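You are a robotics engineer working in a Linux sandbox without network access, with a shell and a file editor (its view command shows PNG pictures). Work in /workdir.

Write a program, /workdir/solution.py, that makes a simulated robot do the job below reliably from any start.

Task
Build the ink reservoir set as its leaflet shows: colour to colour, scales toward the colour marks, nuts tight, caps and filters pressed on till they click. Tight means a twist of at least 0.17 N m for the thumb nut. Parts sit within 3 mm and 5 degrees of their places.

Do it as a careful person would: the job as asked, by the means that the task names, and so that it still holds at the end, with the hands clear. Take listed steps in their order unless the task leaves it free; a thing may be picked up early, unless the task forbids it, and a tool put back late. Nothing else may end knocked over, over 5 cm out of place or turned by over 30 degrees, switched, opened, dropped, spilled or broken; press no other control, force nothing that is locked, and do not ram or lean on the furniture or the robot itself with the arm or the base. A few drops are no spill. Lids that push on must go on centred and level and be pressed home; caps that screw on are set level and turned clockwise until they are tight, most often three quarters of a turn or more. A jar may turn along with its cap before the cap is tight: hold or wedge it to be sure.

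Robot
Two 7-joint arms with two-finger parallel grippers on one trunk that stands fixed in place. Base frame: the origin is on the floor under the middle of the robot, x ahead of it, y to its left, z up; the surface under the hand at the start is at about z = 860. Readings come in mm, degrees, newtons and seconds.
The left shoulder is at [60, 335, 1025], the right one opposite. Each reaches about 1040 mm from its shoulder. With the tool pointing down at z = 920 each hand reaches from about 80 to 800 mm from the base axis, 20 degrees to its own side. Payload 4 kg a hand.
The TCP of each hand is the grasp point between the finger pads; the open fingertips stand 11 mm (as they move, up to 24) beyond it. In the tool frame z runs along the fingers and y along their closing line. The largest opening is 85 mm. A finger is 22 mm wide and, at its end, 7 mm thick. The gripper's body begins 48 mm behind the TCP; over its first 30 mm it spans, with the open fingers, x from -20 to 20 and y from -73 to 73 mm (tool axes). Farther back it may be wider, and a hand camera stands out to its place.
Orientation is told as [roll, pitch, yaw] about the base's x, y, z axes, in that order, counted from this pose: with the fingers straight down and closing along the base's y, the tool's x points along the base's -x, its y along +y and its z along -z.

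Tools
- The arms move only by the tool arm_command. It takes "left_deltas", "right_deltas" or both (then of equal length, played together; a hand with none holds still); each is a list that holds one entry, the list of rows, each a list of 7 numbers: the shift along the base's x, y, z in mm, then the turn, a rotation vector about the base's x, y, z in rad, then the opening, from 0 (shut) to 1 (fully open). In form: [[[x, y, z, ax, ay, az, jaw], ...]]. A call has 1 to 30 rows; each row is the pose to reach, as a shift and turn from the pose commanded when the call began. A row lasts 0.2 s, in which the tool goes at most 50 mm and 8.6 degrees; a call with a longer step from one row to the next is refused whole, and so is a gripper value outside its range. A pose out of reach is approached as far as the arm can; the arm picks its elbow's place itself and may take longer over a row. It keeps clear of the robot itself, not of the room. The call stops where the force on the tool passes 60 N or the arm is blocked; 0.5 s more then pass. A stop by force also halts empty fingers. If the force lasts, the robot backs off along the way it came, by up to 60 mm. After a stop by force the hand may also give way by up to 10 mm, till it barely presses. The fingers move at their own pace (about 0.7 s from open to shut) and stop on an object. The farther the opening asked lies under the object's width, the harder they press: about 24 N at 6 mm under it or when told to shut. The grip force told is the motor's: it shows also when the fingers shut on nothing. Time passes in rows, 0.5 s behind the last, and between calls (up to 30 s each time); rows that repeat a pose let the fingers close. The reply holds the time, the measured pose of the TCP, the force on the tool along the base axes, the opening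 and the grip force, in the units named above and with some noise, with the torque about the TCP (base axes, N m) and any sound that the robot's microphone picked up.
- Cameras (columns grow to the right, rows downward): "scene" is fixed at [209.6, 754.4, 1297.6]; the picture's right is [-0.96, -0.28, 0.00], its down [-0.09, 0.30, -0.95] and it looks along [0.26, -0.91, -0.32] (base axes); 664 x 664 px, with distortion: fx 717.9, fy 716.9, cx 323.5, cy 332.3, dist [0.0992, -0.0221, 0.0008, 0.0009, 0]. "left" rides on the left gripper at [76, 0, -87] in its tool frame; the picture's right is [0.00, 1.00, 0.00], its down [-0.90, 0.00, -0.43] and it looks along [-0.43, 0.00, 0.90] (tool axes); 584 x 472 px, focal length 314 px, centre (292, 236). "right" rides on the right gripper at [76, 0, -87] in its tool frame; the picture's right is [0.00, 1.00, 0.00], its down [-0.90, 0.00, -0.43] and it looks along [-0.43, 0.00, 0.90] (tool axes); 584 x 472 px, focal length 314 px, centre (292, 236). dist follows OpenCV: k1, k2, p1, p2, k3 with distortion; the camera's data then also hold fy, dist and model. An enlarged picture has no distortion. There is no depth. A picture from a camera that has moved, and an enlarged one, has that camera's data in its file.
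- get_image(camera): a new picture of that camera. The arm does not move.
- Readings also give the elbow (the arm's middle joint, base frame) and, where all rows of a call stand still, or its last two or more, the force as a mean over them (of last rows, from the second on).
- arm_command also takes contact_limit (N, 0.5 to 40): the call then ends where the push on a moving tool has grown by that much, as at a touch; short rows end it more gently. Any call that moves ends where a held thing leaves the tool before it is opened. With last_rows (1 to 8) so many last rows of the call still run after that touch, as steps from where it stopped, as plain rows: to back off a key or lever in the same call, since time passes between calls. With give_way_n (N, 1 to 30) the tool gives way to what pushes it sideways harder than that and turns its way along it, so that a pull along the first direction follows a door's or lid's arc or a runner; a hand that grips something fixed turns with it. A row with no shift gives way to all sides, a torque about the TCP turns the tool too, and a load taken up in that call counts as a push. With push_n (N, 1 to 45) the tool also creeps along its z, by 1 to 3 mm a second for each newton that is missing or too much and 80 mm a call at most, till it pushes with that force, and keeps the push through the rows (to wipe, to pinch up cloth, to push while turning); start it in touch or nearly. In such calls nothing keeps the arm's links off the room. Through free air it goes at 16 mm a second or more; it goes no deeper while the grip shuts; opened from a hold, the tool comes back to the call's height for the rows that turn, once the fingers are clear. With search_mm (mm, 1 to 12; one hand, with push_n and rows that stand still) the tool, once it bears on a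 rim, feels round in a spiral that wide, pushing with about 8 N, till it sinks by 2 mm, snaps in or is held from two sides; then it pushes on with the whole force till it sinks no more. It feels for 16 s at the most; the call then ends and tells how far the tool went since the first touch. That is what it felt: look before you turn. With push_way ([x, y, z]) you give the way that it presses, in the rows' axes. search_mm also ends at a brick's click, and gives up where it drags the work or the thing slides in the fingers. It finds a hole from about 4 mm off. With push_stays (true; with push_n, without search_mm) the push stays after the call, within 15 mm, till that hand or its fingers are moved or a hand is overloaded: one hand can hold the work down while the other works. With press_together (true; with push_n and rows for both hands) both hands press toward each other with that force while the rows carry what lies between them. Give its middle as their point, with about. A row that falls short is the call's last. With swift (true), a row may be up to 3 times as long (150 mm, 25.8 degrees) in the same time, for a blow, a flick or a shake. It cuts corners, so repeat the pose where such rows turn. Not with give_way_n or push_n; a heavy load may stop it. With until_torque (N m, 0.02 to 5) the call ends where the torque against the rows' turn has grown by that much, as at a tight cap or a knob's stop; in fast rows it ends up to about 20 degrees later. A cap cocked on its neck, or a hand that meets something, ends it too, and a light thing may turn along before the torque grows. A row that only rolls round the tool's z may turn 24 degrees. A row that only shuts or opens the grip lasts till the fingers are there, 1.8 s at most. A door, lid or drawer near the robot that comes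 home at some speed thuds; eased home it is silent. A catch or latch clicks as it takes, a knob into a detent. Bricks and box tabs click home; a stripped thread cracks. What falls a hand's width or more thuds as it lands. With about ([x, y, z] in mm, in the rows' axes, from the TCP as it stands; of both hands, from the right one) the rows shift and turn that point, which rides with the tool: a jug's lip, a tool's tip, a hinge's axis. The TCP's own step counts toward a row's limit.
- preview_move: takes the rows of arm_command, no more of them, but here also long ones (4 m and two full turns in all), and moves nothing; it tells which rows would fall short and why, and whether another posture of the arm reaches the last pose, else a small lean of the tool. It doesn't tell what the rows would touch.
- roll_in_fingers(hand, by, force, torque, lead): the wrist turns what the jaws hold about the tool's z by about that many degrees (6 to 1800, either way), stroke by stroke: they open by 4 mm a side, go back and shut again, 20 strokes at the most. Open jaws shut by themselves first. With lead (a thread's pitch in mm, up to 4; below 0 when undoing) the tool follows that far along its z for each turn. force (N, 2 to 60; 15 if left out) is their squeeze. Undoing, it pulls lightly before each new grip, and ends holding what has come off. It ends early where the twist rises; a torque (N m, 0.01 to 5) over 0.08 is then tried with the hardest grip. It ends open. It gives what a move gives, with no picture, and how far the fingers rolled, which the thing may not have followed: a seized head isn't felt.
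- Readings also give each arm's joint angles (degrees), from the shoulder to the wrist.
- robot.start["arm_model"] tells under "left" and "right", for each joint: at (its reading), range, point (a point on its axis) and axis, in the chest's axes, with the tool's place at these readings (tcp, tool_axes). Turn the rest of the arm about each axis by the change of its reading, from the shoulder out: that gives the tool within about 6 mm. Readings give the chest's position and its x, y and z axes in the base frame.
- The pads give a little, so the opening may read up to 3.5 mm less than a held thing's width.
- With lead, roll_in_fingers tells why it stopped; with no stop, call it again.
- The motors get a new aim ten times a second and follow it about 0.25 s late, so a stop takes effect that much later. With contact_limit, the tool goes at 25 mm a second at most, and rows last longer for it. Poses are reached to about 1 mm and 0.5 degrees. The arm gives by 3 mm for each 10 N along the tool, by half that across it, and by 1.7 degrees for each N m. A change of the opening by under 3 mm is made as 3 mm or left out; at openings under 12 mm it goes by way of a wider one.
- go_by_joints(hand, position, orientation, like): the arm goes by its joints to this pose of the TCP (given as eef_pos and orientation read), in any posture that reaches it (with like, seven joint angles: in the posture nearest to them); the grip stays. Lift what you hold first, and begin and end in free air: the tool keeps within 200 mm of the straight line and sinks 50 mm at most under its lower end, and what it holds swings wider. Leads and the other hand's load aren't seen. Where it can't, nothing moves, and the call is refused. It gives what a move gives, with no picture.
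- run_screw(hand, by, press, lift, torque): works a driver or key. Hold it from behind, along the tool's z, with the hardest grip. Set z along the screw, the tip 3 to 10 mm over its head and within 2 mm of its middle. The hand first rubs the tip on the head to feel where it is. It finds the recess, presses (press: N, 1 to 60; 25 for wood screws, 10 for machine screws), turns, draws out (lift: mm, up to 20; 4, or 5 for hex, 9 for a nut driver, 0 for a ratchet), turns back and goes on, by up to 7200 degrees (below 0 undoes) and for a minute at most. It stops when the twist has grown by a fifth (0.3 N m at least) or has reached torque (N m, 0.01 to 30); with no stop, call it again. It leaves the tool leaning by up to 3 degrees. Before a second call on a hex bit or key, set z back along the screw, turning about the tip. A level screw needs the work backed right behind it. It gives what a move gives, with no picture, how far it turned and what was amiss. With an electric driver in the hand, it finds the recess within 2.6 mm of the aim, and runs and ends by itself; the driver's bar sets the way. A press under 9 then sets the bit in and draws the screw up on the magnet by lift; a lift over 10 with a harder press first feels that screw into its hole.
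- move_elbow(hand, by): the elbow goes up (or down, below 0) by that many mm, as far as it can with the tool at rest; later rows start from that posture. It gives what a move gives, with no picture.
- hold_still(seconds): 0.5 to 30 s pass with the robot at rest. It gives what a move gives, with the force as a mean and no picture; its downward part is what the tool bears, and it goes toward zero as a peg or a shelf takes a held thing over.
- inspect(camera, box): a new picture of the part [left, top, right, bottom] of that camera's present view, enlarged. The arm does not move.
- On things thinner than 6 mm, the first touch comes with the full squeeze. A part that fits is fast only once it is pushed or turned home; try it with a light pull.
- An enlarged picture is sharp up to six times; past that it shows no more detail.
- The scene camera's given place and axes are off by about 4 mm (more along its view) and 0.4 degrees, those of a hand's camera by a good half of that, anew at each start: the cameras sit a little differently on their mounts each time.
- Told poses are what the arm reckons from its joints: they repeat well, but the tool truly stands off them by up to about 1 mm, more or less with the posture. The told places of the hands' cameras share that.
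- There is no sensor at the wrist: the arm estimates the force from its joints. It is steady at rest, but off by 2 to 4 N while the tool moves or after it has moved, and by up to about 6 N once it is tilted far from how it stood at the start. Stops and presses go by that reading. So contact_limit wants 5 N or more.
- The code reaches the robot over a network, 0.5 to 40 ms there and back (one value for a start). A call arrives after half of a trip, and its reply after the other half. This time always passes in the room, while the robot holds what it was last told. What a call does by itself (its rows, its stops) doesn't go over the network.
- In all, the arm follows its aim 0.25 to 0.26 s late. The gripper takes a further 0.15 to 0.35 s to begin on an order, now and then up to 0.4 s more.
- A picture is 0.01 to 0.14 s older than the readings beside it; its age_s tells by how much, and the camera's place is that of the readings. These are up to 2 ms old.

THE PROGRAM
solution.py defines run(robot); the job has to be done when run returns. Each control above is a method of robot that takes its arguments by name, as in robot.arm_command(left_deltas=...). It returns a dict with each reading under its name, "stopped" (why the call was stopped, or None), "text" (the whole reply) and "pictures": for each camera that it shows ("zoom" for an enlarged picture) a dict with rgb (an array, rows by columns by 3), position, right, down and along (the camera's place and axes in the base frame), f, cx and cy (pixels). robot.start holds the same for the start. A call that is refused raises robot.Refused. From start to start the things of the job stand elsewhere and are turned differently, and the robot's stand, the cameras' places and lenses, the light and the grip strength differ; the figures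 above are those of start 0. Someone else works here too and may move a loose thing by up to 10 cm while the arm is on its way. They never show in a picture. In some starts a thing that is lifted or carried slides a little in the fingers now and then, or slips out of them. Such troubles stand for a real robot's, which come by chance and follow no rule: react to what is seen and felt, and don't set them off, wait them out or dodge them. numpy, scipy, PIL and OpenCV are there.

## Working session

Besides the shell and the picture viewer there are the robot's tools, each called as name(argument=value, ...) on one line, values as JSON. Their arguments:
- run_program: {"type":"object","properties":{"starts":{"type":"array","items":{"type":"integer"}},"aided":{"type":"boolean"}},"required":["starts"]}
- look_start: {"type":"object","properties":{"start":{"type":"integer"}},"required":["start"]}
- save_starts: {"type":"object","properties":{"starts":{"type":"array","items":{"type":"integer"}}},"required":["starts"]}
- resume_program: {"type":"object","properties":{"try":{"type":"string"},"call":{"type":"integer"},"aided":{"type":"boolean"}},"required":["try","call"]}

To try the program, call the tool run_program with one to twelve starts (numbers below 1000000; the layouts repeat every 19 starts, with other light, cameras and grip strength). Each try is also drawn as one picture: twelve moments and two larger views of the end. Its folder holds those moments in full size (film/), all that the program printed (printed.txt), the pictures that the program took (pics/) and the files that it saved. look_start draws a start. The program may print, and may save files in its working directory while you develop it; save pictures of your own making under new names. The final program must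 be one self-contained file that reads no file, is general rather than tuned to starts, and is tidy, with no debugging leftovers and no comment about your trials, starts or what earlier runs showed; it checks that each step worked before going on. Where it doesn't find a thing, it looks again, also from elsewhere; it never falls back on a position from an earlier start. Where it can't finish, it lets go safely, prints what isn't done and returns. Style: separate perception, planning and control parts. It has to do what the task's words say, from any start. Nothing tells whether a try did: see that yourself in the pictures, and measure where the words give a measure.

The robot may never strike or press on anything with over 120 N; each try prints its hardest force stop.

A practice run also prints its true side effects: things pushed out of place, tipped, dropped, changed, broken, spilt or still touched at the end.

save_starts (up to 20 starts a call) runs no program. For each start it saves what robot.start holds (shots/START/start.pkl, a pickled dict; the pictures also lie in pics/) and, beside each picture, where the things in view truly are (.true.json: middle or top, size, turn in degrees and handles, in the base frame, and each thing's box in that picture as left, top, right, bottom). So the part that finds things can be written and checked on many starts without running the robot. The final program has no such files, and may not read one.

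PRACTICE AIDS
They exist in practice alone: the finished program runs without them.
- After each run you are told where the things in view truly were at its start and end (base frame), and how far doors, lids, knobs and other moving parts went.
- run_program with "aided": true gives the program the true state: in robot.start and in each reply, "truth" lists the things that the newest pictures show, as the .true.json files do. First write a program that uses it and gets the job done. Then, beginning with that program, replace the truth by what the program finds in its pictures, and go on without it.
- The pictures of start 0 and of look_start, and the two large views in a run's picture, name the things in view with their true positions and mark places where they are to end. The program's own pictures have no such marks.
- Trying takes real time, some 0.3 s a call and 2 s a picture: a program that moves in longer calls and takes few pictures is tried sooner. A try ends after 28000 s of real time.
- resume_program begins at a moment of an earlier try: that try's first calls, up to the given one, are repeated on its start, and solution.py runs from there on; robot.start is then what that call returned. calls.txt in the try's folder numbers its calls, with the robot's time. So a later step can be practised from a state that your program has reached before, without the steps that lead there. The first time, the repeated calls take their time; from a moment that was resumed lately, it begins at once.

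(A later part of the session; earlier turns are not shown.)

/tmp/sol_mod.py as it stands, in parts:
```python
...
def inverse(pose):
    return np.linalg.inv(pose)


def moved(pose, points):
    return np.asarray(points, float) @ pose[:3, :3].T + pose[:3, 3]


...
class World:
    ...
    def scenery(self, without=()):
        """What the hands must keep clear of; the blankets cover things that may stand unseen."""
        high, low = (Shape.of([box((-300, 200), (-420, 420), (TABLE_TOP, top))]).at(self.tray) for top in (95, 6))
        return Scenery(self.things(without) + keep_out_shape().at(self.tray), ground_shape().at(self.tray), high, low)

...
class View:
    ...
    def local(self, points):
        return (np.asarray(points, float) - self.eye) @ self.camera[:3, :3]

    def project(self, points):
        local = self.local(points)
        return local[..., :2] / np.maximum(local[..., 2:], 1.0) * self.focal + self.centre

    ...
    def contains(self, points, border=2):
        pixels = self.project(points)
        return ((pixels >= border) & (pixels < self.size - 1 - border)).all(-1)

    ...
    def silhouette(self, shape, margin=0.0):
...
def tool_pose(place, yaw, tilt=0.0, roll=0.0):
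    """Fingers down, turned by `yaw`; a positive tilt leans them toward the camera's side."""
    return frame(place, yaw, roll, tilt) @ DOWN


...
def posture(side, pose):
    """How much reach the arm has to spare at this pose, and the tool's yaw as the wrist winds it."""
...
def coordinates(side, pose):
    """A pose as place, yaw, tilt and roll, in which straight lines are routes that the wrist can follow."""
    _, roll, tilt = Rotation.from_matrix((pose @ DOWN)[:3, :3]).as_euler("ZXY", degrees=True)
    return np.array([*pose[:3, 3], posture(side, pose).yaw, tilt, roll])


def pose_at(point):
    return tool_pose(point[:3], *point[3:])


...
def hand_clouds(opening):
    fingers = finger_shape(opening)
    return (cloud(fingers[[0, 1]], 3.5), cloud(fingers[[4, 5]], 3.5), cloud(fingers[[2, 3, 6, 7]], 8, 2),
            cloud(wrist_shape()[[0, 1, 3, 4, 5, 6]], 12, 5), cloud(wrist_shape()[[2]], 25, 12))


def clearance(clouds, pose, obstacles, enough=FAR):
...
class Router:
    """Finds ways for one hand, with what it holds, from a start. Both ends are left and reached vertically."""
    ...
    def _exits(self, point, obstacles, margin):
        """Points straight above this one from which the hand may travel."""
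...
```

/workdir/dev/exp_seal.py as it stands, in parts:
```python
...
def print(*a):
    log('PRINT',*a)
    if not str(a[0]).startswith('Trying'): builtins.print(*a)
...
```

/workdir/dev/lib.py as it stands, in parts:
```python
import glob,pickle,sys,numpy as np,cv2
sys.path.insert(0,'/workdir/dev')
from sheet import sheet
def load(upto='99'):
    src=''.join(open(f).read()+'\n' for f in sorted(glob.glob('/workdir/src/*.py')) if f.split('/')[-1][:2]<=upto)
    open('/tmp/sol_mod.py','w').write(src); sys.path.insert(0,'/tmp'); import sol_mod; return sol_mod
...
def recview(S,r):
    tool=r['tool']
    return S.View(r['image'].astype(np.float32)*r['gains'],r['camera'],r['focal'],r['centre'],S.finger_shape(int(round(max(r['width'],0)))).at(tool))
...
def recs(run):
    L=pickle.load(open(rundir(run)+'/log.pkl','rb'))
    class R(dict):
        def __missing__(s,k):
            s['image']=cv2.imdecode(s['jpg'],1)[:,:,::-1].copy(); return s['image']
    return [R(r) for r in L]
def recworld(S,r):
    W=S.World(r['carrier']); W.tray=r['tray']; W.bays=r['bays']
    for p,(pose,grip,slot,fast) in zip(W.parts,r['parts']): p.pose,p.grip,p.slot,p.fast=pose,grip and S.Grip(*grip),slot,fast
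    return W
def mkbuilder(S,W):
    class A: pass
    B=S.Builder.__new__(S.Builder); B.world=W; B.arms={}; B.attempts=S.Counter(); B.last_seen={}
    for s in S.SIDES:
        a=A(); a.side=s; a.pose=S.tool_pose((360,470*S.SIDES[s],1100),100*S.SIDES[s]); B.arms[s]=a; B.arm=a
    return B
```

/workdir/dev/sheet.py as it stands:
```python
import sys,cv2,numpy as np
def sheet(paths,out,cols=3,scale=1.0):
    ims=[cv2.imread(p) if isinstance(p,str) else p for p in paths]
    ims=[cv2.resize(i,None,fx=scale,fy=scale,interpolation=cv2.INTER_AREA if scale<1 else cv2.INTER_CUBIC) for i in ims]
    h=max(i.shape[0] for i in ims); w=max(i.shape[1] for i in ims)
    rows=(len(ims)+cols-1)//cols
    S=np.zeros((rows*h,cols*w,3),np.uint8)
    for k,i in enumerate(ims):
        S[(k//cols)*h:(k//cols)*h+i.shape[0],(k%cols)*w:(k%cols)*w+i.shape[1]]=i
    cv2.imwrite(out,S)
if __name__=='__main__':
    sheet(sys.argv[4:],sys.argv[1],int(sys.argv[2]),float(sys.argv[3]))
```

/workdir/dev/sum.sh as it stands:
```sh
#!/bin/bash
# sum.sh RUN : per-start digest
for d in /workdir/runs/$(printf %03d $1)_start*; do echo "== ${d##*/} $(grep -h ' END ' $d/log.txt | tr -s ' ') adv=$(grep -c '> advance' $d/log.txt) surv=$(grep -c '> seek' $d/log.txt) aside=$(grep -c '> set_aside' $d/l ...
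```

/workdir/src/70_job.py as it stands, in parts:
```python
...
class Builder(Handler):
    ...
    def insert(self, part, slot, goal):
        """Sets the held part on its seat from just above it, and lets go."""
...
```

run_program(starts=[7,8,16,10,6], aided=true)

```text
start 7: the program ran to its end; ended at 311 s after 236 calls; force stops 0; side effects: none; picture: runs/031_start7/film.png
truly, at the start (base frame, mm): port seal middle [532.0, -78.0, 871.0], turned 131.0 degrees; black reservoir middle [616.0, 135.0, 910.0], turned -96.0 degrees; port seal middle [507.0, -221.0, 871.0], turned -153.0 degrees; blue reservoir middle [525.0, 93.0, 910.0], turned 169.0 degrees; port seal middle [531.0, -173.0, 871.0], turned 72.0 degrees; pink reservoir middle [605.0, 205.0, 910.0], turned -124.0 degrees; port seal middle [567.0, -332.0, 871.0], turned -21.0 degrees; yellow reservoir middle [458.0, 196.0, 910.0], turned -21.0 degrees; strap bar middle [461.0, -50.0, 878.0], turned -90.0 degrees; thumb nut middle [402.0, -244.0, 867.0], turned 89.0 degrees; thumb nut middle [495.0, -331.0, 873.0], turned -90.0 degrees; black filler cap middle [525.0, -28.0, 873.0], turned 82.0 degrees; blue filler cap middle [401.0, -72.0, 867.0], turned -25.0 degrees; pink filler cap middle [691.0, -340.0, 867.0], turned -120.0 degrees; yellow filler cap middle [611.0, -288.0, 873.0], turned 93.0 degrees; black vent filter middle [410.0, 29.0, 870.0], turned 103.0 degrees
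truly, at the end (base frame, mm): port seal middle [604.0, -76.0, 876.0], turned 89.0 degrees; black reservoir middle [616.0, 135.0, 910.0], turned -96.0 degrees; port seal middle [604.0, -26.0, 876.0], turned -161.0 degrees; blue reservoir middle [525.0, 93.0, 910.0], turned 169.0 degrees; port seal middle [604.0, 25.0, 876.0], turned 18.0 degrees; pink reservoir middle [605.0, 205.0, 910.0], turned -124.0 degrees; port seal middle [604.0, -126.0, 876.0], turned -19.0 degrees; yellow reservoir middle [458.0, 196.0, 910.0], turned -21.0 degrees; strap bar middle [461.0, -50.0, 878.0], turned -90.0 degrees; thumb nut middle [402.0, -244.0, 867.0], turned 89.0 degrees; thumb nut middle [495.0, -331.0, 873.0], turned -90.0 degrees; black filler cap middle [525.0, -28.0, 873.0], turned 82.0 degrees; blue filler cap middle [401.0, -72.0, 867.0], turned -25.0 degrees; pink filler cap middle [691.0, -340.0, 867.0], turned -120.0 degrees; yellow filler cap middle [611.0, -288.0, 873.0], turned 93.0 degrees; black vent filter middle [410.0, 29.0, 870.0], turned 103.0 degrees

start 8: the program ran to its end; ended at 368 s after 270 calls; force stops 0; side effects: none; picture: runs/031_start8/film.png
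truly, at the start (base frame, mm): port seal middle [402.0, -160.0, 865.0], turned 127.0 degrees; black reservoir middle [616.0, 135.0, 910.0], turned -96.0 degrees; port seal middle [604.0, -291.0, 871.0], turned -4.0 degrees; blue reservoir middle [506.0, 135.0, 910.0], turned -92.0 degrees; port seal middle [528.0, -328.0, 871.0], turned -7.0 degrees; pink reservoir middle [616.0, 215.0, 910.0], turned -88.0 degrees; port seal middle [583.0, -208.0, 871.0], turned -132.0 degrees; yellow reservoir middle [506.0, 215.0, 910.0], turned -84.0 degrees; strap bar middle [461.0, -50.0, 878.0], turned -90.0 degrees; thumb nut middle [684.0, -323.0, 867.0], turned -103.0 degrees; thumb nut middle [695.0, -83.0, 867.0], turned 103.0 degrees; black filler cap middle [541.0, -280.0, 873.0], turned 140.0 degrees; blue filler cap middle [624.0, -332.0, 873.0], turned 136.0 degrees; pink filler cap middle [407.0, -45.0, 867.0], turned -104.0 degrees; yellow filler cap middle [636.0, -285.0, 873.0], turned -90.0 degrees; black vent filter middle [433.0, -263.0, 876.0], turned 49.0 degrees
truly, at the end (base frame, mm): port seal middle [604.0, 25.0, 876.0], turned -128.0 degrees; black reservoir middle [616.0, 135.0, 910.0], turned -96.0 degrees; port seal middle [603.0, -25.0, 876.0], turned 55.0 degrees; blue reservoir middle [506.0, 135.0, 910.0], turned -92.0 degrees; port seal middle [604.0, -75.0, 876.0], turned -17.0 degrees; pink reservoir middle [616.0, 215.0, 910.0], turned -88.0 degrees; port seal middle [603.0, -125.0, 876.0], turned -146.0 degrees; yellow reservoir middle [506.0, 215.0, 910.0], turned -84.0 degrees; strap bar middle [461.0, -50.0, 878.0], turned -90.0 degrees; thumb nut middle [684.0, -323.0, 867.0], turned -103.0 degrees; black filler cap middle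 [541.0, -280.0, 873.0], turned 140.0 degrees; blue filler cap middle [624.0, -332.0, 873.0], turned 136.0 degrees; pink filler cap middle [407.0, -45.0, 867.0], turned -104.0 degrees; yellow filler cap middle [636.0, -285.0, 873.0], turned -90.0 degrees; black vent filter middle [433.0, -263.0, 876.0], turned 49.0 degrees; blue vent filter middle [499.0, -291.0, 876.0], turned 169.0 degrees

start 16: the program ran to its end; ended at 380 s after 253 calls; force stops 0; side effects: none; picture: runs/031_start16/film.png
truly, at the start (base frame, mm): port seal middle [719.0, -296.0, 871.0], turned 22.0 degrees; black reservoir middle [716.0, 85.0, 910.0], turned -96.0 degrees; port seal middle [618.0, -75.0, 871.0], turned -90.0 degrees; blue reservoir middle [630.0, 78.0, 910.0], turned 98.0 degrees; port seal middle [597.0, -181.0, 871.0], turned 6.0 degrees; pink reservoir middle [716.0, 165.0, 910.0], turned -88.0 degrees; port seal middle [637.0, -189.0, 871.0], turned 158.0 degrees; yellow reservoir middle [613.0, 139.0, 910.0], turned -98.0 degrees; strap bar middle [561.0, -100.0, 878.0], turned -90.0 degrees; thumb nut middle [717.0, -365.0, 873.0], turned 178.0 degrees; thumb nut middle [506.0, -121.0, 867.0], turned 140.0 degrees; black filler cap middle [580.0, -376.0, 873.0], turned -10.0 degrees; blue filler cap middle [620.0, -335.0, 873.0], turned 155.0 degrees; pink filler cap middle [629.0, -143.0, 873.0], turned 147.0 degrees; yellow filler cap middle [665.0, -380.0, 873.0], turned -64.0 degrees; black vent filter middle [782.0, -324.0, 870.0], turned 149.0 degrees
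truly, at the end (base frame, mm): black reservoir middle [716.0, 85.0, 910.0], turned -96.0 degrees; blue reservoir middle [630.0, 78.0, 910.0], turned 98.0 degrees; port seal middle [704.0, -175.0, 876.0], turned -54.0 degrees; pink reservoir middle [716.0, 165.0, 910.0], turned -88.0 degrees; yellow reservoir middle [613.0, 139.0, 910.0], turned -98.0 degrees; strap bar middle [561.0, -100.0, 878.0], turned -90.0 degrees; thumb nut middle [506.0, -121.0, 867.0], turned 140.0 degrees; black filler cap middle [580.0, -376.0, 873.0], turned -10.0 degrees; blue filler cap middle [620.0, -335.0, 873.0], turned 155.0 degrees; blue vent filter middle [542.0, -389.0, 876.0], turned -2.0 degrees; pink vent filter middle [502.0, -200.0, 870.0], turned -55.0 degrees; folded teal t-shirt middle [661.0, -544.0, 891.0], turned -89.0 degrees; folded teal t-shirt middle [671.0, -540.0, 870.0], turned -91.0 degrees; teal t-shirt middle [658.0, 330.0, 882.0], its own corners (two of the hem, then the upper outer ends) [[607.0, 307.0, 863.0], [662.0, 336.0, 862.0], [690.0, 268.0, 861.0], [614.0, 445.0, 861.0]], the middle of its top edge [703.0, 365.0, 862.0], 22% lying open

start 10: the program ran to its end; ended at 348 s after 216 calls; force stops 0; side effects: none; picture: runs/031_start10/film.png
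truly, at the start (base frame, mm): port seal middle [401.0, -145.0, 865.0], turned -81.0 degrees; black reservoir middle [612.0, 148.0, 910.0], turned 0.0 degrees; port seal middle [657.0, 117.0, 871.0], turned -35.0 degrees; blue reservoir middle [490.0, 142.0, 910.0], turned 113.0 degrees; port seal middle [402.0, 74.0, 865.0], turned -2.0 degrees; pink reservoir middle [616.0, 215.0, 910.0], turned -88.0 degrees; port seal middle [688.0, -132.0, 865.0], turned -61.0 degrees; yellow reservoir middle [506.0, 215.0, 910.0], turned -84.0 degrees; strap bar middle [461.0, -50.0, 878.0], turned -90.0 degrees; thumb nut middle [587.0, -209.0, 873.0], turned 114.0 degrees; thumb nut middle [523.0, -87.0, 873.0], turned 138.0 degrees; black filler cap middle [464.0, -234.0, 873.0], turned -100.0 degrees; blue filler cap middle [647.0, -314.0, 873.0], turned -134.0 degrees; pink filler cap middle [533.0, -197.0, 873.0], turned 145.0 degrees; yellow filler cap middle [477.0, -329.0, 873.0], turned 116.0 degrees; black vent filter middle [403.0, -371.0, 870.0], turned 120.0 degrees
truly, at the end (base frame, mm): port seal middle [604.0, -26.0, 876.0], turned -162.0 degrees; black reservoir middle [612.0, 148.0, 910.0], turned 0.0 degrees; port seal middle [306.0, 41.0, 865.0], turned -36.0 degrees; blue reservoir middle [490.0, 142.0, 910.0], turned 113.0 degrees; port seal middle [604.0, 25.0, 876.0], turned -90.0 degrees; pink reservoir middle [616.0, 215.0, 910.0], turned -88.0 degrees; port seal middle [604.0, -76.0, 876.0], turned -159.0 degrees; yellow reservoir middle [506.0, 215.0, 910.0], turned -84.0 degrees; strap bar middle [461.0, -50.0, 878.0], turned -90.0 degrees; thumb nut middle [587.0, -209.0, 873.0], turned 114.0 degrees; thumb nut middle [523.0, -87.0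, 873.0], turned 138.0 degrees; black filler cap middle [464.0, -234.0, 873.0], turned -100.0 degrees; blue filler cap middle [647.0, -314.0, 873.0], turned -134.0 degrees; pink filler cap middle [533.0, -197.0, 873.0], turned 145.0 degrees; yellow filler cap middle [477.0, -329.0, 873.0], turned 116.0 degrees; black vent filter middle [403.0, -371.0, 870.0], turned 120.0 degrees
Giving up: a port seal will not go to its place.
Could not withdraw: there is no way for the left hand.
Not done: 1 x port seal.

start 6: the program ran to its end; ended at 329 s after 234 calls; force stops 0; side effects: none; picture: runs/031_start6/film.png
truly, at the start (base frame, mm): port seal middle [409.0, -133.0, 865.0], turned 78.0 degrees; black reservoir middle [616.0, 135.0, 910.0], turned -96.0 degrees; port seal middle [688.0, 37.0, 865.0], turned -152.0 degrees; blue reservoir middle [489.0, 148.0, 910.0], turned -74.0 degrees; port seal middle [561.0, 172.0, 871.0], turned 17.0 degrees; pink reservoir middle [632.0, 209.0, 910.0], turned -43.0 degrees; port seal middle [637.0, -337.0, 871.0], turned -105.0 degrees; yellow reservoir middle [399.0, 198.0, 904.0], turned 177.0 degrees; strap bar middle [461.0, -50.0, 878.0], turned -90.0 degrees; thumb nut middle [555.0, -325.0, 873.0], turned 26.0 degrees; thumb nut middle [595.0, -227.0, 873.0], turned 61.0 degrees; black filler cap middle [499.0, 40.0, 873.0], turned -1.0 degrees; blue filler cap middle [520.0, -176.0, 873.0], turned -44.0 degrees; pink filler cap middle [450.0, -332.0, 873.0], turned 110.0 degrees; yellow filler cap middle [687.0, -158.0, 867.0], turned 1.0 degrees; black vent filter middle [443.0, -295.0, 876.0], turned -21.0 degrees
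truly, at the end (base frame, mm): port seal middle [604.0, -75.0, 876.0], turned -20.0 degrees; black reservoir middle [616.0, 135.0, 910.0], turned -96.0 degrees; port seal middle [604.0, -125.0, 876.0], turned 121.0 degrees; blue reservoir middle [489.0, 148.0, 910.0], turned -74.0 degrees; port seal middle [604.0, 26.0, 876.0], turned -55.0 degrees; pink reservoir middle [632.0, 209.0, 910.0], turned -43.0 degrees; port seal middle [604.0, -25.0, 876.0], turned -105.0 degrees; yellow reservoir middle [399.0, 198.0, 904.0], turned 177.0 degrees; strap bar middle [461.0, -50.0, 878.0], turned -90.0 degrees; thumb nut middle [555.0, -325.0, 873.0], turned 26.0 degrees; thumb nut middle [595.0, -227.0, 873.0], turned 61.0 degrees; black filler cap middle [499.0, 40.0, 873.0], turned -1.0 degrees; blue filler cap middle [520.0, -176.0, 873.0], turned -44.0 degrees; pink filler cap middle [450.0, -332.0, 873.0], turned 110.0 degrees; yellow filler cap middle [687.0, -158.0, 867.0], turned 1.0 degrees; black vent filter middle [443.0, -295.0, 876.0], turned -21.0 degrees
```

```bash
cd /workdir; dev/sum.sh 31 5; grep -h "WF" runs/031_start*/log.txt | sed -E 's/^.*WF//' | awk '{printf "%s %s %s .. %s | ", $1,$2,$3,$NF; if (NR%3==0) print ""}'; echo; grep -h -E " (lower|push) " runs/031_start*/log.txt | grep -v "w2[4-9]" | sed -E 's/^ *[0-9]+ +[0-9]+ +//' | cut -c1-90
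```

```text
== 031_start10  216 337 END real 443 s adv=9 surv=1 aside=1 press=0
      5 PRINT Trying again: there is no way for the left hand.
      1 STOP stopped in row 15 (left hand): the held thing left the tool
      1 PRINT Trying again: the left arm was stopped in row 15 (left hand): the held thing left the tool; the commande
      1 PRINT Not done: 1 x port seal.
      1 PRINT Giving up: a port seal will not go to its place.
== 031_start16  253 380 END real 434 s adv=4 surv=0 aside=0 press=0
== 031_start6  234 329 END real 407 s adv=4 surv=0 aside=0 press=0
      1 STOP stopped in row 5 (right hand): it sank and bears again, or is held from two sides
== 031_start7  236 311 END real 345 s adv=5 surv=0 aside=0 press=0
== 031_start8  270 368 END real 436 s adv=6 surv=0 aside=0 press=0
      1 PRINT Trying again: the port seal is not on its seat.
15.2/6 15.2/6 15.2/6 .. 17.3/15 | 15.2/7 15.2/7 15.2/7 .. 16.3/10 | 15.2/7 15.2/8 15.2/8 .. 16.0/8 | 
15.2/6 15.2/6 15.2/5 .. 13.1/0 | 15.0/7 15.0/8 15.0/7 .. 17.3/18 | 15.3/7 15.3/7 15.3/7 .. 17.3/18 | 
15.3/7 15.3/8 15.3/8 .. 16.0/10 | 15.0/7 15.0/7 15.0/8 .. 16.7/13 | 15.1/6 15.1/6 15.1/6 .. 16.8/11 | 
15.1/9 15.1/9 15.1/8 .. 17.3/14 | 15.1/6 15.1/7 15.1/7 .. 17.3/17 | 15.1/6 15.1/7 15.1/7 .. 16.8/9 | 
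15.1/7 15.1/7 15.1/7 .. 17.2/20 | 14.7/10 14.7/9 14.7/10 .. 17.2/20 | 14.7/8 14.7/8 14.7/8 .. 17.2/20 | 
14.7/7 14.7/8 14.7/8 .. 16.4/12 | 15.6/8 15.6/8 15.6/7 .. 16.0/9 | 17.2/18 17.2/18 17.2/17 .. 17.2/17 | 
14.8/8 14.8/8 14.8/8 .. 16.8/15 | 15.2/7 15.2/8 15.2/7 .. 17.2/16 | 15.2/9 15.2/8 15.2/9 .. 16.8/15 | 

lower 898.0 10 -> 1.3 at[603.6, 24.9, 899.3]^0.6 w17.3 F-0.4 T0.15 (3.3s)
lower 898.0 10 -> -0.4 at[603.5, -24.5, 897.6]^0.5 w16.3 F2.2 T0.12 
lower 899.2 10 -> -0.5 at[603.3, -72.8, 898.7]^10.0 w16.0 F0.0 T0.14 
lower 899.2 10 -> 0.1 at[704.9, -28.0, 899.3]^10.2 w17.3 F1.4 T0.08 (3.7s)
lower 899.9 10 -> 0.4 at[704.6, -78.8, 900.3]^10.2 w17.3 F2.6 T0.1 
lower 898.0 10 -> -0.7 at[704.9, -124.6, 897.3]^0.2 w16.0 F0.5 T0.01 
lower 898.3 10 -> 0.5 at[705.1, -174.2, 898.8]^0.1 w16.7 F0.2 T0.16 
lower 896.3 10 -> 1.9 at[604.2, 25.4, 898.2]^0.2 w16.8 F0.9 T0.05 
lower 897.9 10 -> -0.0 at[604.2, -24.1, 897.9]^0.1 w17.3 F0.7 T0.01 
lower 898.3 10 -> 5.9 at[604.7, -69.9, 904.2]^0.3 w14.9 F8.0 T-0.26 
push 12 -> None at[604.3, -71.5, 898.0]^0.5 w17.3 F2.1 T-0.29 (4.1s)
lower 898.9 10 -> 0.0 at[604.1, -123.2, 898.9]^9.9 w16.8 F-1.0 T-0.1 
lower 898.5 10 -> 0.3 at[602.6, 23.7, 898.8]^0.3 w17.2 F1.0 T0.1 (5.3s)
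lower 898.6 10 -> 0.8 at[603.1, -25.5, 899.4]^0.2 w17.2 F1.2 T0.12 
lower 897.8 10 -> 2.2 at[602.9, -75.3, 900.0]^0.4 w17.2 F5.4 T0.1 (3.6s)
lower 897.9 10 -> -0.4 at[602.8, -125.8, 897.5]^0.2 w16.4 F0.8 T0.06 
lower 900.0 10 -> 1.2 at[604.1, 24.6, 901.2]^0.3 w16.0 F3.9 T0.2 
lower 898.2 10 -> 1.2 at[604.1, 25.8, 899.4]^0.1 w17.2 F3.4 T0.22 
lower 898.4 10 -> 0.6 at[603.8, -24.4, 899.0]^0.2 w16.8 F3.0 T0.11 
lower 897.1 10 -> 2.3 at[604.5, -73.4, 899.4]^0.2 w17.2 F3.9 T0.26 
lower 898.1 10 -> -0.3 at[603.7, -124.2, 897.8]^0.2 w16.8 F0.9 T0.13 
```

```bash
cd /workdir; awk '$1>=195' runs/031_start10/log.txt | cut -c1-190 | head -24; awk '$1>=110 && $1<=150' runs/031_start8/log.txt | grep -v "identify\|plan" | cut -c1-150 | head -0; grep -B8 -A3 "not on its seat" runs/031_start8/log.txt | cut -c1-150
```

```text
 196  316        check port seal -> True [656.5, 117.2, 866.0]^0.0 n2 err[-0.5, 0.2, -0.0] tilt0 #86 
 198  316        check black reservoir -> True [611.1, 148.1, 865.6]^0.0 n2 err[-0.9, -0.0, -0.5] tilt0 #88 
 202  324        lower 892.5 10 -> 0.2 at[653.1, 116.7, 892.7]^0.0 w27.2 F-0.1 T0.18 
 205  326        fit_held port seal -> S0.72 [-3.3, 0.7, 26.5]^0.0 err[-0.4, 0.4, 0.3] tilt0 w15.2 #89 
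 205  326        > put_down port seal T9.4 left held[-3.0, 0.0, 26.5]^0.0 pick[653, 117, 893, 0, 0, 0] place[300, 40, 887, 0, 0, 0]
 207  328          fit_held port seal -> S0.80 [-3.3, 0.6, 26.5]^0.0 err[-0.4, -0.5, 0.1] tilt1 w15.2 #90 
 208  332          STOP stopped in row 15 (left hand): the held thing left the tool
 208  332  PRINT Trying again: the left arm was stopped in row 15 (left hand): the held thing left the tool; the commanded pose is now the measured one.
 208  332  > advance port seal [yellow]
 208  332    > seek port seal
 211  336      WF 15.2/6 15.2/6 15.2/5 13.1/0 13.1/0 13.1/0
 214  337      check blue reservoir -> True [488.4, 142.1, 867.4]^0.3 n1 err[-1.4, 0.2, 1.3] tilt0 #92 (11.0s)
 215  337      identify [504.7, 197.5, 905.9] -> None yellow reservoir [509.4, 219.4, 864.2]^1.8 err[4.4, 5.1, -2.6] tilt0 BAD #93 (4.9s)
 216  337      identify [306.2, 42.3, 866.9] -> None port seal [305.8, 42.1, 859.9]^0.0 err[-0.2, 1.1, -0.1] tilt0 #94 
 216  337    plan port seal -> T4.2 right held[-0.0, 0.0, 27.5]^0.0 pick[306, 42, 887, -90, 0, 0] place[603, -124, 898, -90, 0, 0]  (3.0s)
 216  337  PRINT Trying again: there is no way for the left hand.
 216  337  > advance port seal [yellow]
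 216  337    plan port seal -> T4.2 right held[-0.0, 0.0, 27.5]^0.0 pick[306, 42, 887, -90, 0, 0] place[603, -124, 898, -90, 0, 0]  
 216  337  PRINT Trying again: there is no way for the left hand.
 216  337  > advance port seal [yellow]
 216  337    plan port seal -> T4.2 right held[-0.0, 0.0, 27.5]^0.0 pick[306, 42, 887, -75, 0, 0] place[603, -124, 898, -90, 0, 0]  (3.3s)
 216  337  PRINT Trying again: there is no way for the left hand.
 216  337  > advance port seal [yellow]
 216  337    plan port seal -> T4.2 right held[-0.0, 0.0, 27.5]^0.0 pick[306, 42, 887, -105, 0, 0] place[603, -124, 898, -90, 0, 0]  (3.2s)
 114  160    fit_held port seal -> S0.79 [0.6, -0.9, 29.5]^0.0 err[0.6, 0.5, -1.5] tilt0 w15.6 #59 
 115  160    align port seal black -> [-0.4, -0.2, -0.0]^0.0  
 118  164    lower 900.0 10 -> 1.2 at[604.1, 24.6, 901.2]^0.3 w16.0 F3.9 T0.2 
 119  165    WF 15.6/8 15.6/8 15.6/7 15.6/7 15.6/7 15.6/8 15.6/7 16.0/9
 122  167    see_seated port seal -> S0.43 [605.2, 26.2, 871.0]^0.0 err[1.2, 2.2, -4.1] tilt20 BAD #61 
 128  177    see_seated port seal -> S0.35 [605.1, 22.6, 871.1]^0.0 err[1.1, -1.4, -4.0] tilt20 BAD #62 
 132  187    see_seated port seal -> S0.31 [607.0, 22.7, 871.0]^0.0 err[3.0, -1.3, -4.0] tilt20 BAD #63 
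 136  196    check port seal -> True [605.2, 25.4, 875.3]^19.9 n1 err[1.2, -0.3, -0.1] tilt20 #64 
 136  196  PRINT Trying again: the port seal is not on its seat.
 136  196  > advance port seal
 136  196    plan port seal -> None  (17.3s)
 136  196    plan port seal -> None  (14.8s)
```

```bash
cd /workdir; python3 - <<'EOF'
import sys; sys.path.insert(0,'dev')
from lib import *
S=load(); np.set_printoptions(precision=1,suppress=True)
L=recs('31.10'); r=L[-1]; W=recworld(S,r); B=mkbuilder(S,W)
print(r['side'],S.coordinates('left',r['tool']),S.posture('left',r['tool']))
goal=S.tool_pose((440,520,1080),110); print(S.coordinates('left',goal),S.posture('left',goal))
R=S.Router('left',r['tool'],S.hand_clouds(85),W.scenery())
obs=R.scenery.things+R.scenery.ground+R.scenery.low_blanket
e1=R._exits(R.start,obs,6); e2=R._exits(S.coordinates('left',goal),obs,6); print(e1,e2)
a,b=e1[0],e2[0]
for s in np.linspace(0,1,11):
    p=S.pose_at(a+(b-a)*s); print((a+(b-a)*s),round(S.posture('left',p).spare),round(S.clearance(R.clouds,p,obs)))
EOF
```

```text
left [ 294.9   39.2 1040.8   14.9   -9.8    0.2] Posture(spare=np.float64(36.717411594408375), yaw=np.float64(14.934042034091576))
[ 440.  520. 1080.  110.    0.    0.] Posture(spare=np.float64(59.01020996098768), yaw=np.float64(110.0))
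[array([ 294.9,   39.2, 1040.8,   14.9,   -9.8,    0.2]), array([ 294.9,   39.2, 1072.8,   14.9,   -9.8,    0.2]), array([ 294.9,   39.2, 1104.8,   14.9,   -9.8,    0.2]), array([ 294.9,   39.2, 1136.8,   14.9,   -9.8,    0.2])] [array([ 440.,  520., 1080.,  110.,    0.,    0.]), array([ 440.,  520., 1112.,  110.,    0.,    0.]), array([ 440.,  520., 1144.,  110.,    0.,    0.]), array([ 440.,  520., 1176.,  110.,    0.,    0.])]
[ 294.9   39.2 1040.8   14.9   -9.8    0.2] 37 60
[ 309.4   87.3 1044.7   24.4   -8.8    0.2] 14 60
[ 323.9  135.4 1048.6   33.9   -7.8    0.2] -5 60
[ 338.4  183.4 1052.6   43.5   -6.9    0.1] -19 60
[ 352.9  231.5 1056.5   53.    -5.9    0.1] -25 60
[ 367.4  279.6 1060.4   62.5   -4.9    0.1] -23 60
[ 382.   327.7 1064.3   72.    -3.9    0.1] -14 60
[ 396.5  375.8 1068.2   81.5   -2.9    0.1] 4 60
[ 411.   423.8 1072.2   91.    -2.     0. ] 27 60
[ 425.5  471.9 1076.1  100.5   -1.     0. ] 55 60
[ 440.  520. 1080.  110.    0.    0.] 59 60
```

```bash
cd /workdir; nproc; ls shots/12/pics; python3 - <<'EOF'
import sys,json; sys.path.insert(0,'dev')
from lib import *
for n in (0,12,16):
    T={}
    for f in glob.glob('shots/%d/pics/*.true.json'%n):
        d=json.load(open(f)); 
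        for t in (d if isinstance(d,list) else d.get('things',d)): T[(t['name'],tuple(t.get('centre',t.get('top',[0]))))]=t
    print(n,[(k[0],k[1],v.get('size'),v.get('tilt')) for k,v in T.items() if not any(w in k[0] for w in ('seal','reservoir','cap','filter','nut','bar'))])
ims=[cv2.imread('shots/12/pics/000_scene.png'),cv2.imread('shots/12/pics/000_right.png')]
ims[1]=cv2.resize(ims[1],None,fx=664/472,fy=664/472)
cv2.imwrite('/tmp/a.png',np.hstack(ims))
EOF
```

```text
2
000_left.json
000_left.png
000_left.true.json
000_right.json
000_right.png
000_right.true.json
000_scene.json
000_scene.png
000_scene.true.json
0 []
12 []
16 []
```

View /tmp/a.png

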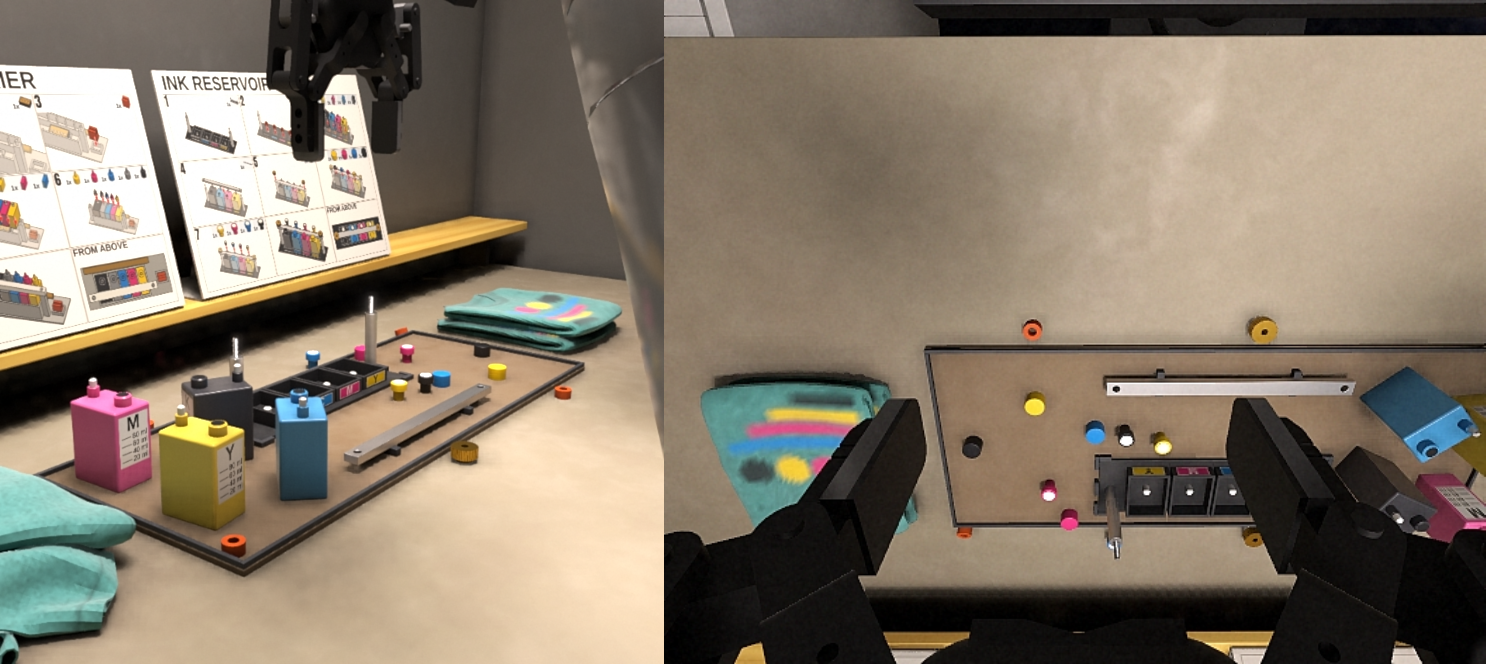

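```bash
cd /workdir; cat > dev/t_shelf.py <<'EOF'
import sys; sys.path.insert(0,'/workdir/dev')
from lib import *
S=load(); np.set_printoptions(precision=1,suppress=True)
tiles=[]
for run in ('28.12','28.15','30.13','28.16'):
    L=recs(run); T=L[-1]['tray']; 
    xs=np.arange(90,290,1.); zs=np.arange(-20,260,1.)
    X,Z=np.meshgrid(xs,zs); samples=[]
    for r in L[12:]:
        if r['args']: continue
        v=recview(S,r); hs=[]
        for y in range(-300,301,50):
            P=S.moved(T,np.c_[X.ravel(),np.full(X.size,y),Z.ravel()])
            ok=v.contains(P)&(v.local(P)[:,2]>20)
            if ok.sum()<100: continue
            m=v.silhouette(v.hand,6); px=v.project(P); pi=np.clip(px.round().astype(int),0,v.size-1); ok&=~m[pi[:,1],pi[:,0]]
            c=v.image[pi[:,1],pi[:,0]]; c[~ok]=np.nan; hs.append(c)
        if hs:
            import warnings; warnings.simplefilter('ignore')
            samples.append((S.moved(S.inverse(T),v.eye),np.nanmedian(hs,0).reshape(*X.shape,3)))
    samples=[s for s in samples if np.isfinite(s[1][60:140,40:110]).mean()>0.7]
    samples.sort(key=lambda s:np.arctan2(s[0][2]-90,160-s[0][0]))
    print(run,T[:3,3],len(samples),[s[0][[0,2]] for s in samples[::max(len(samples)//5,1)]])
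    if not samples: continue
    pick=[samples[0],samples[len(samples)//2],samples[-1]]
    im=np.nan_to_num(np.nanmean([p[1] for p in pick],0))[::-1,:,::-1].astype(np.uint8); im=cv2.resize(im,None,fx=2,fy=2)
    for x in range(100,290,50): cv2.line(im,(2*(x-90),0),(2*(x-90),560),(255,0,0),1); cv2.putText(im,str(x),(2*(x-90),12),0,.45,(255,0,0),1)
    for z in range(0,260,50): cv2.line(im,(0,2*(259-z)),(400,2*(259-z)),(255,0,0),1); cv2.putText(im,str(z),(0,2*(259-z)),0,.45,(255,0,0),1)
    tiles.append(im)
cv2.imwrite('/tmp/a.png',np.hstack(tiles))
EOF
python3 dev/t_shelf.py
```

```text
28.12 [ 653.  -148.5  870.9] 18 [array([-232.9,  244.5]), array([-33.3, 186.2]), array([-33.7, 187.4]), array([ -4.3, 187.6]), array([-72.5, 243.5]), array([ 55.8, 239. ])]
28.15 [603.3 -49.4 871. ] 24 [array([-231.9,  241.5]), array([ -4.3, 183. ]), array([-52.1, 210.8]), array([ -4.5, 184.2]), array([ 62.2, 202.1]), array([ 99. , 248.1])]
30.13 [654.1 -99.2 871. ] 27 [array([-257. ,  240.8]), array([-229.7,  240.4]), array([-209.7,  240.6]), array([-29.6, 192.7]), array([-89.2, 240.7]), array([ 24.7, 240.2])]
28.16 [705.2 -98.9 871.2] 5 [array([-233.8,  244.7]), array([-212.1,  240.9]), array([-214.4,  244. ]), array([-180.6,  243.3]), array([-74.5, 243.2])]
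```

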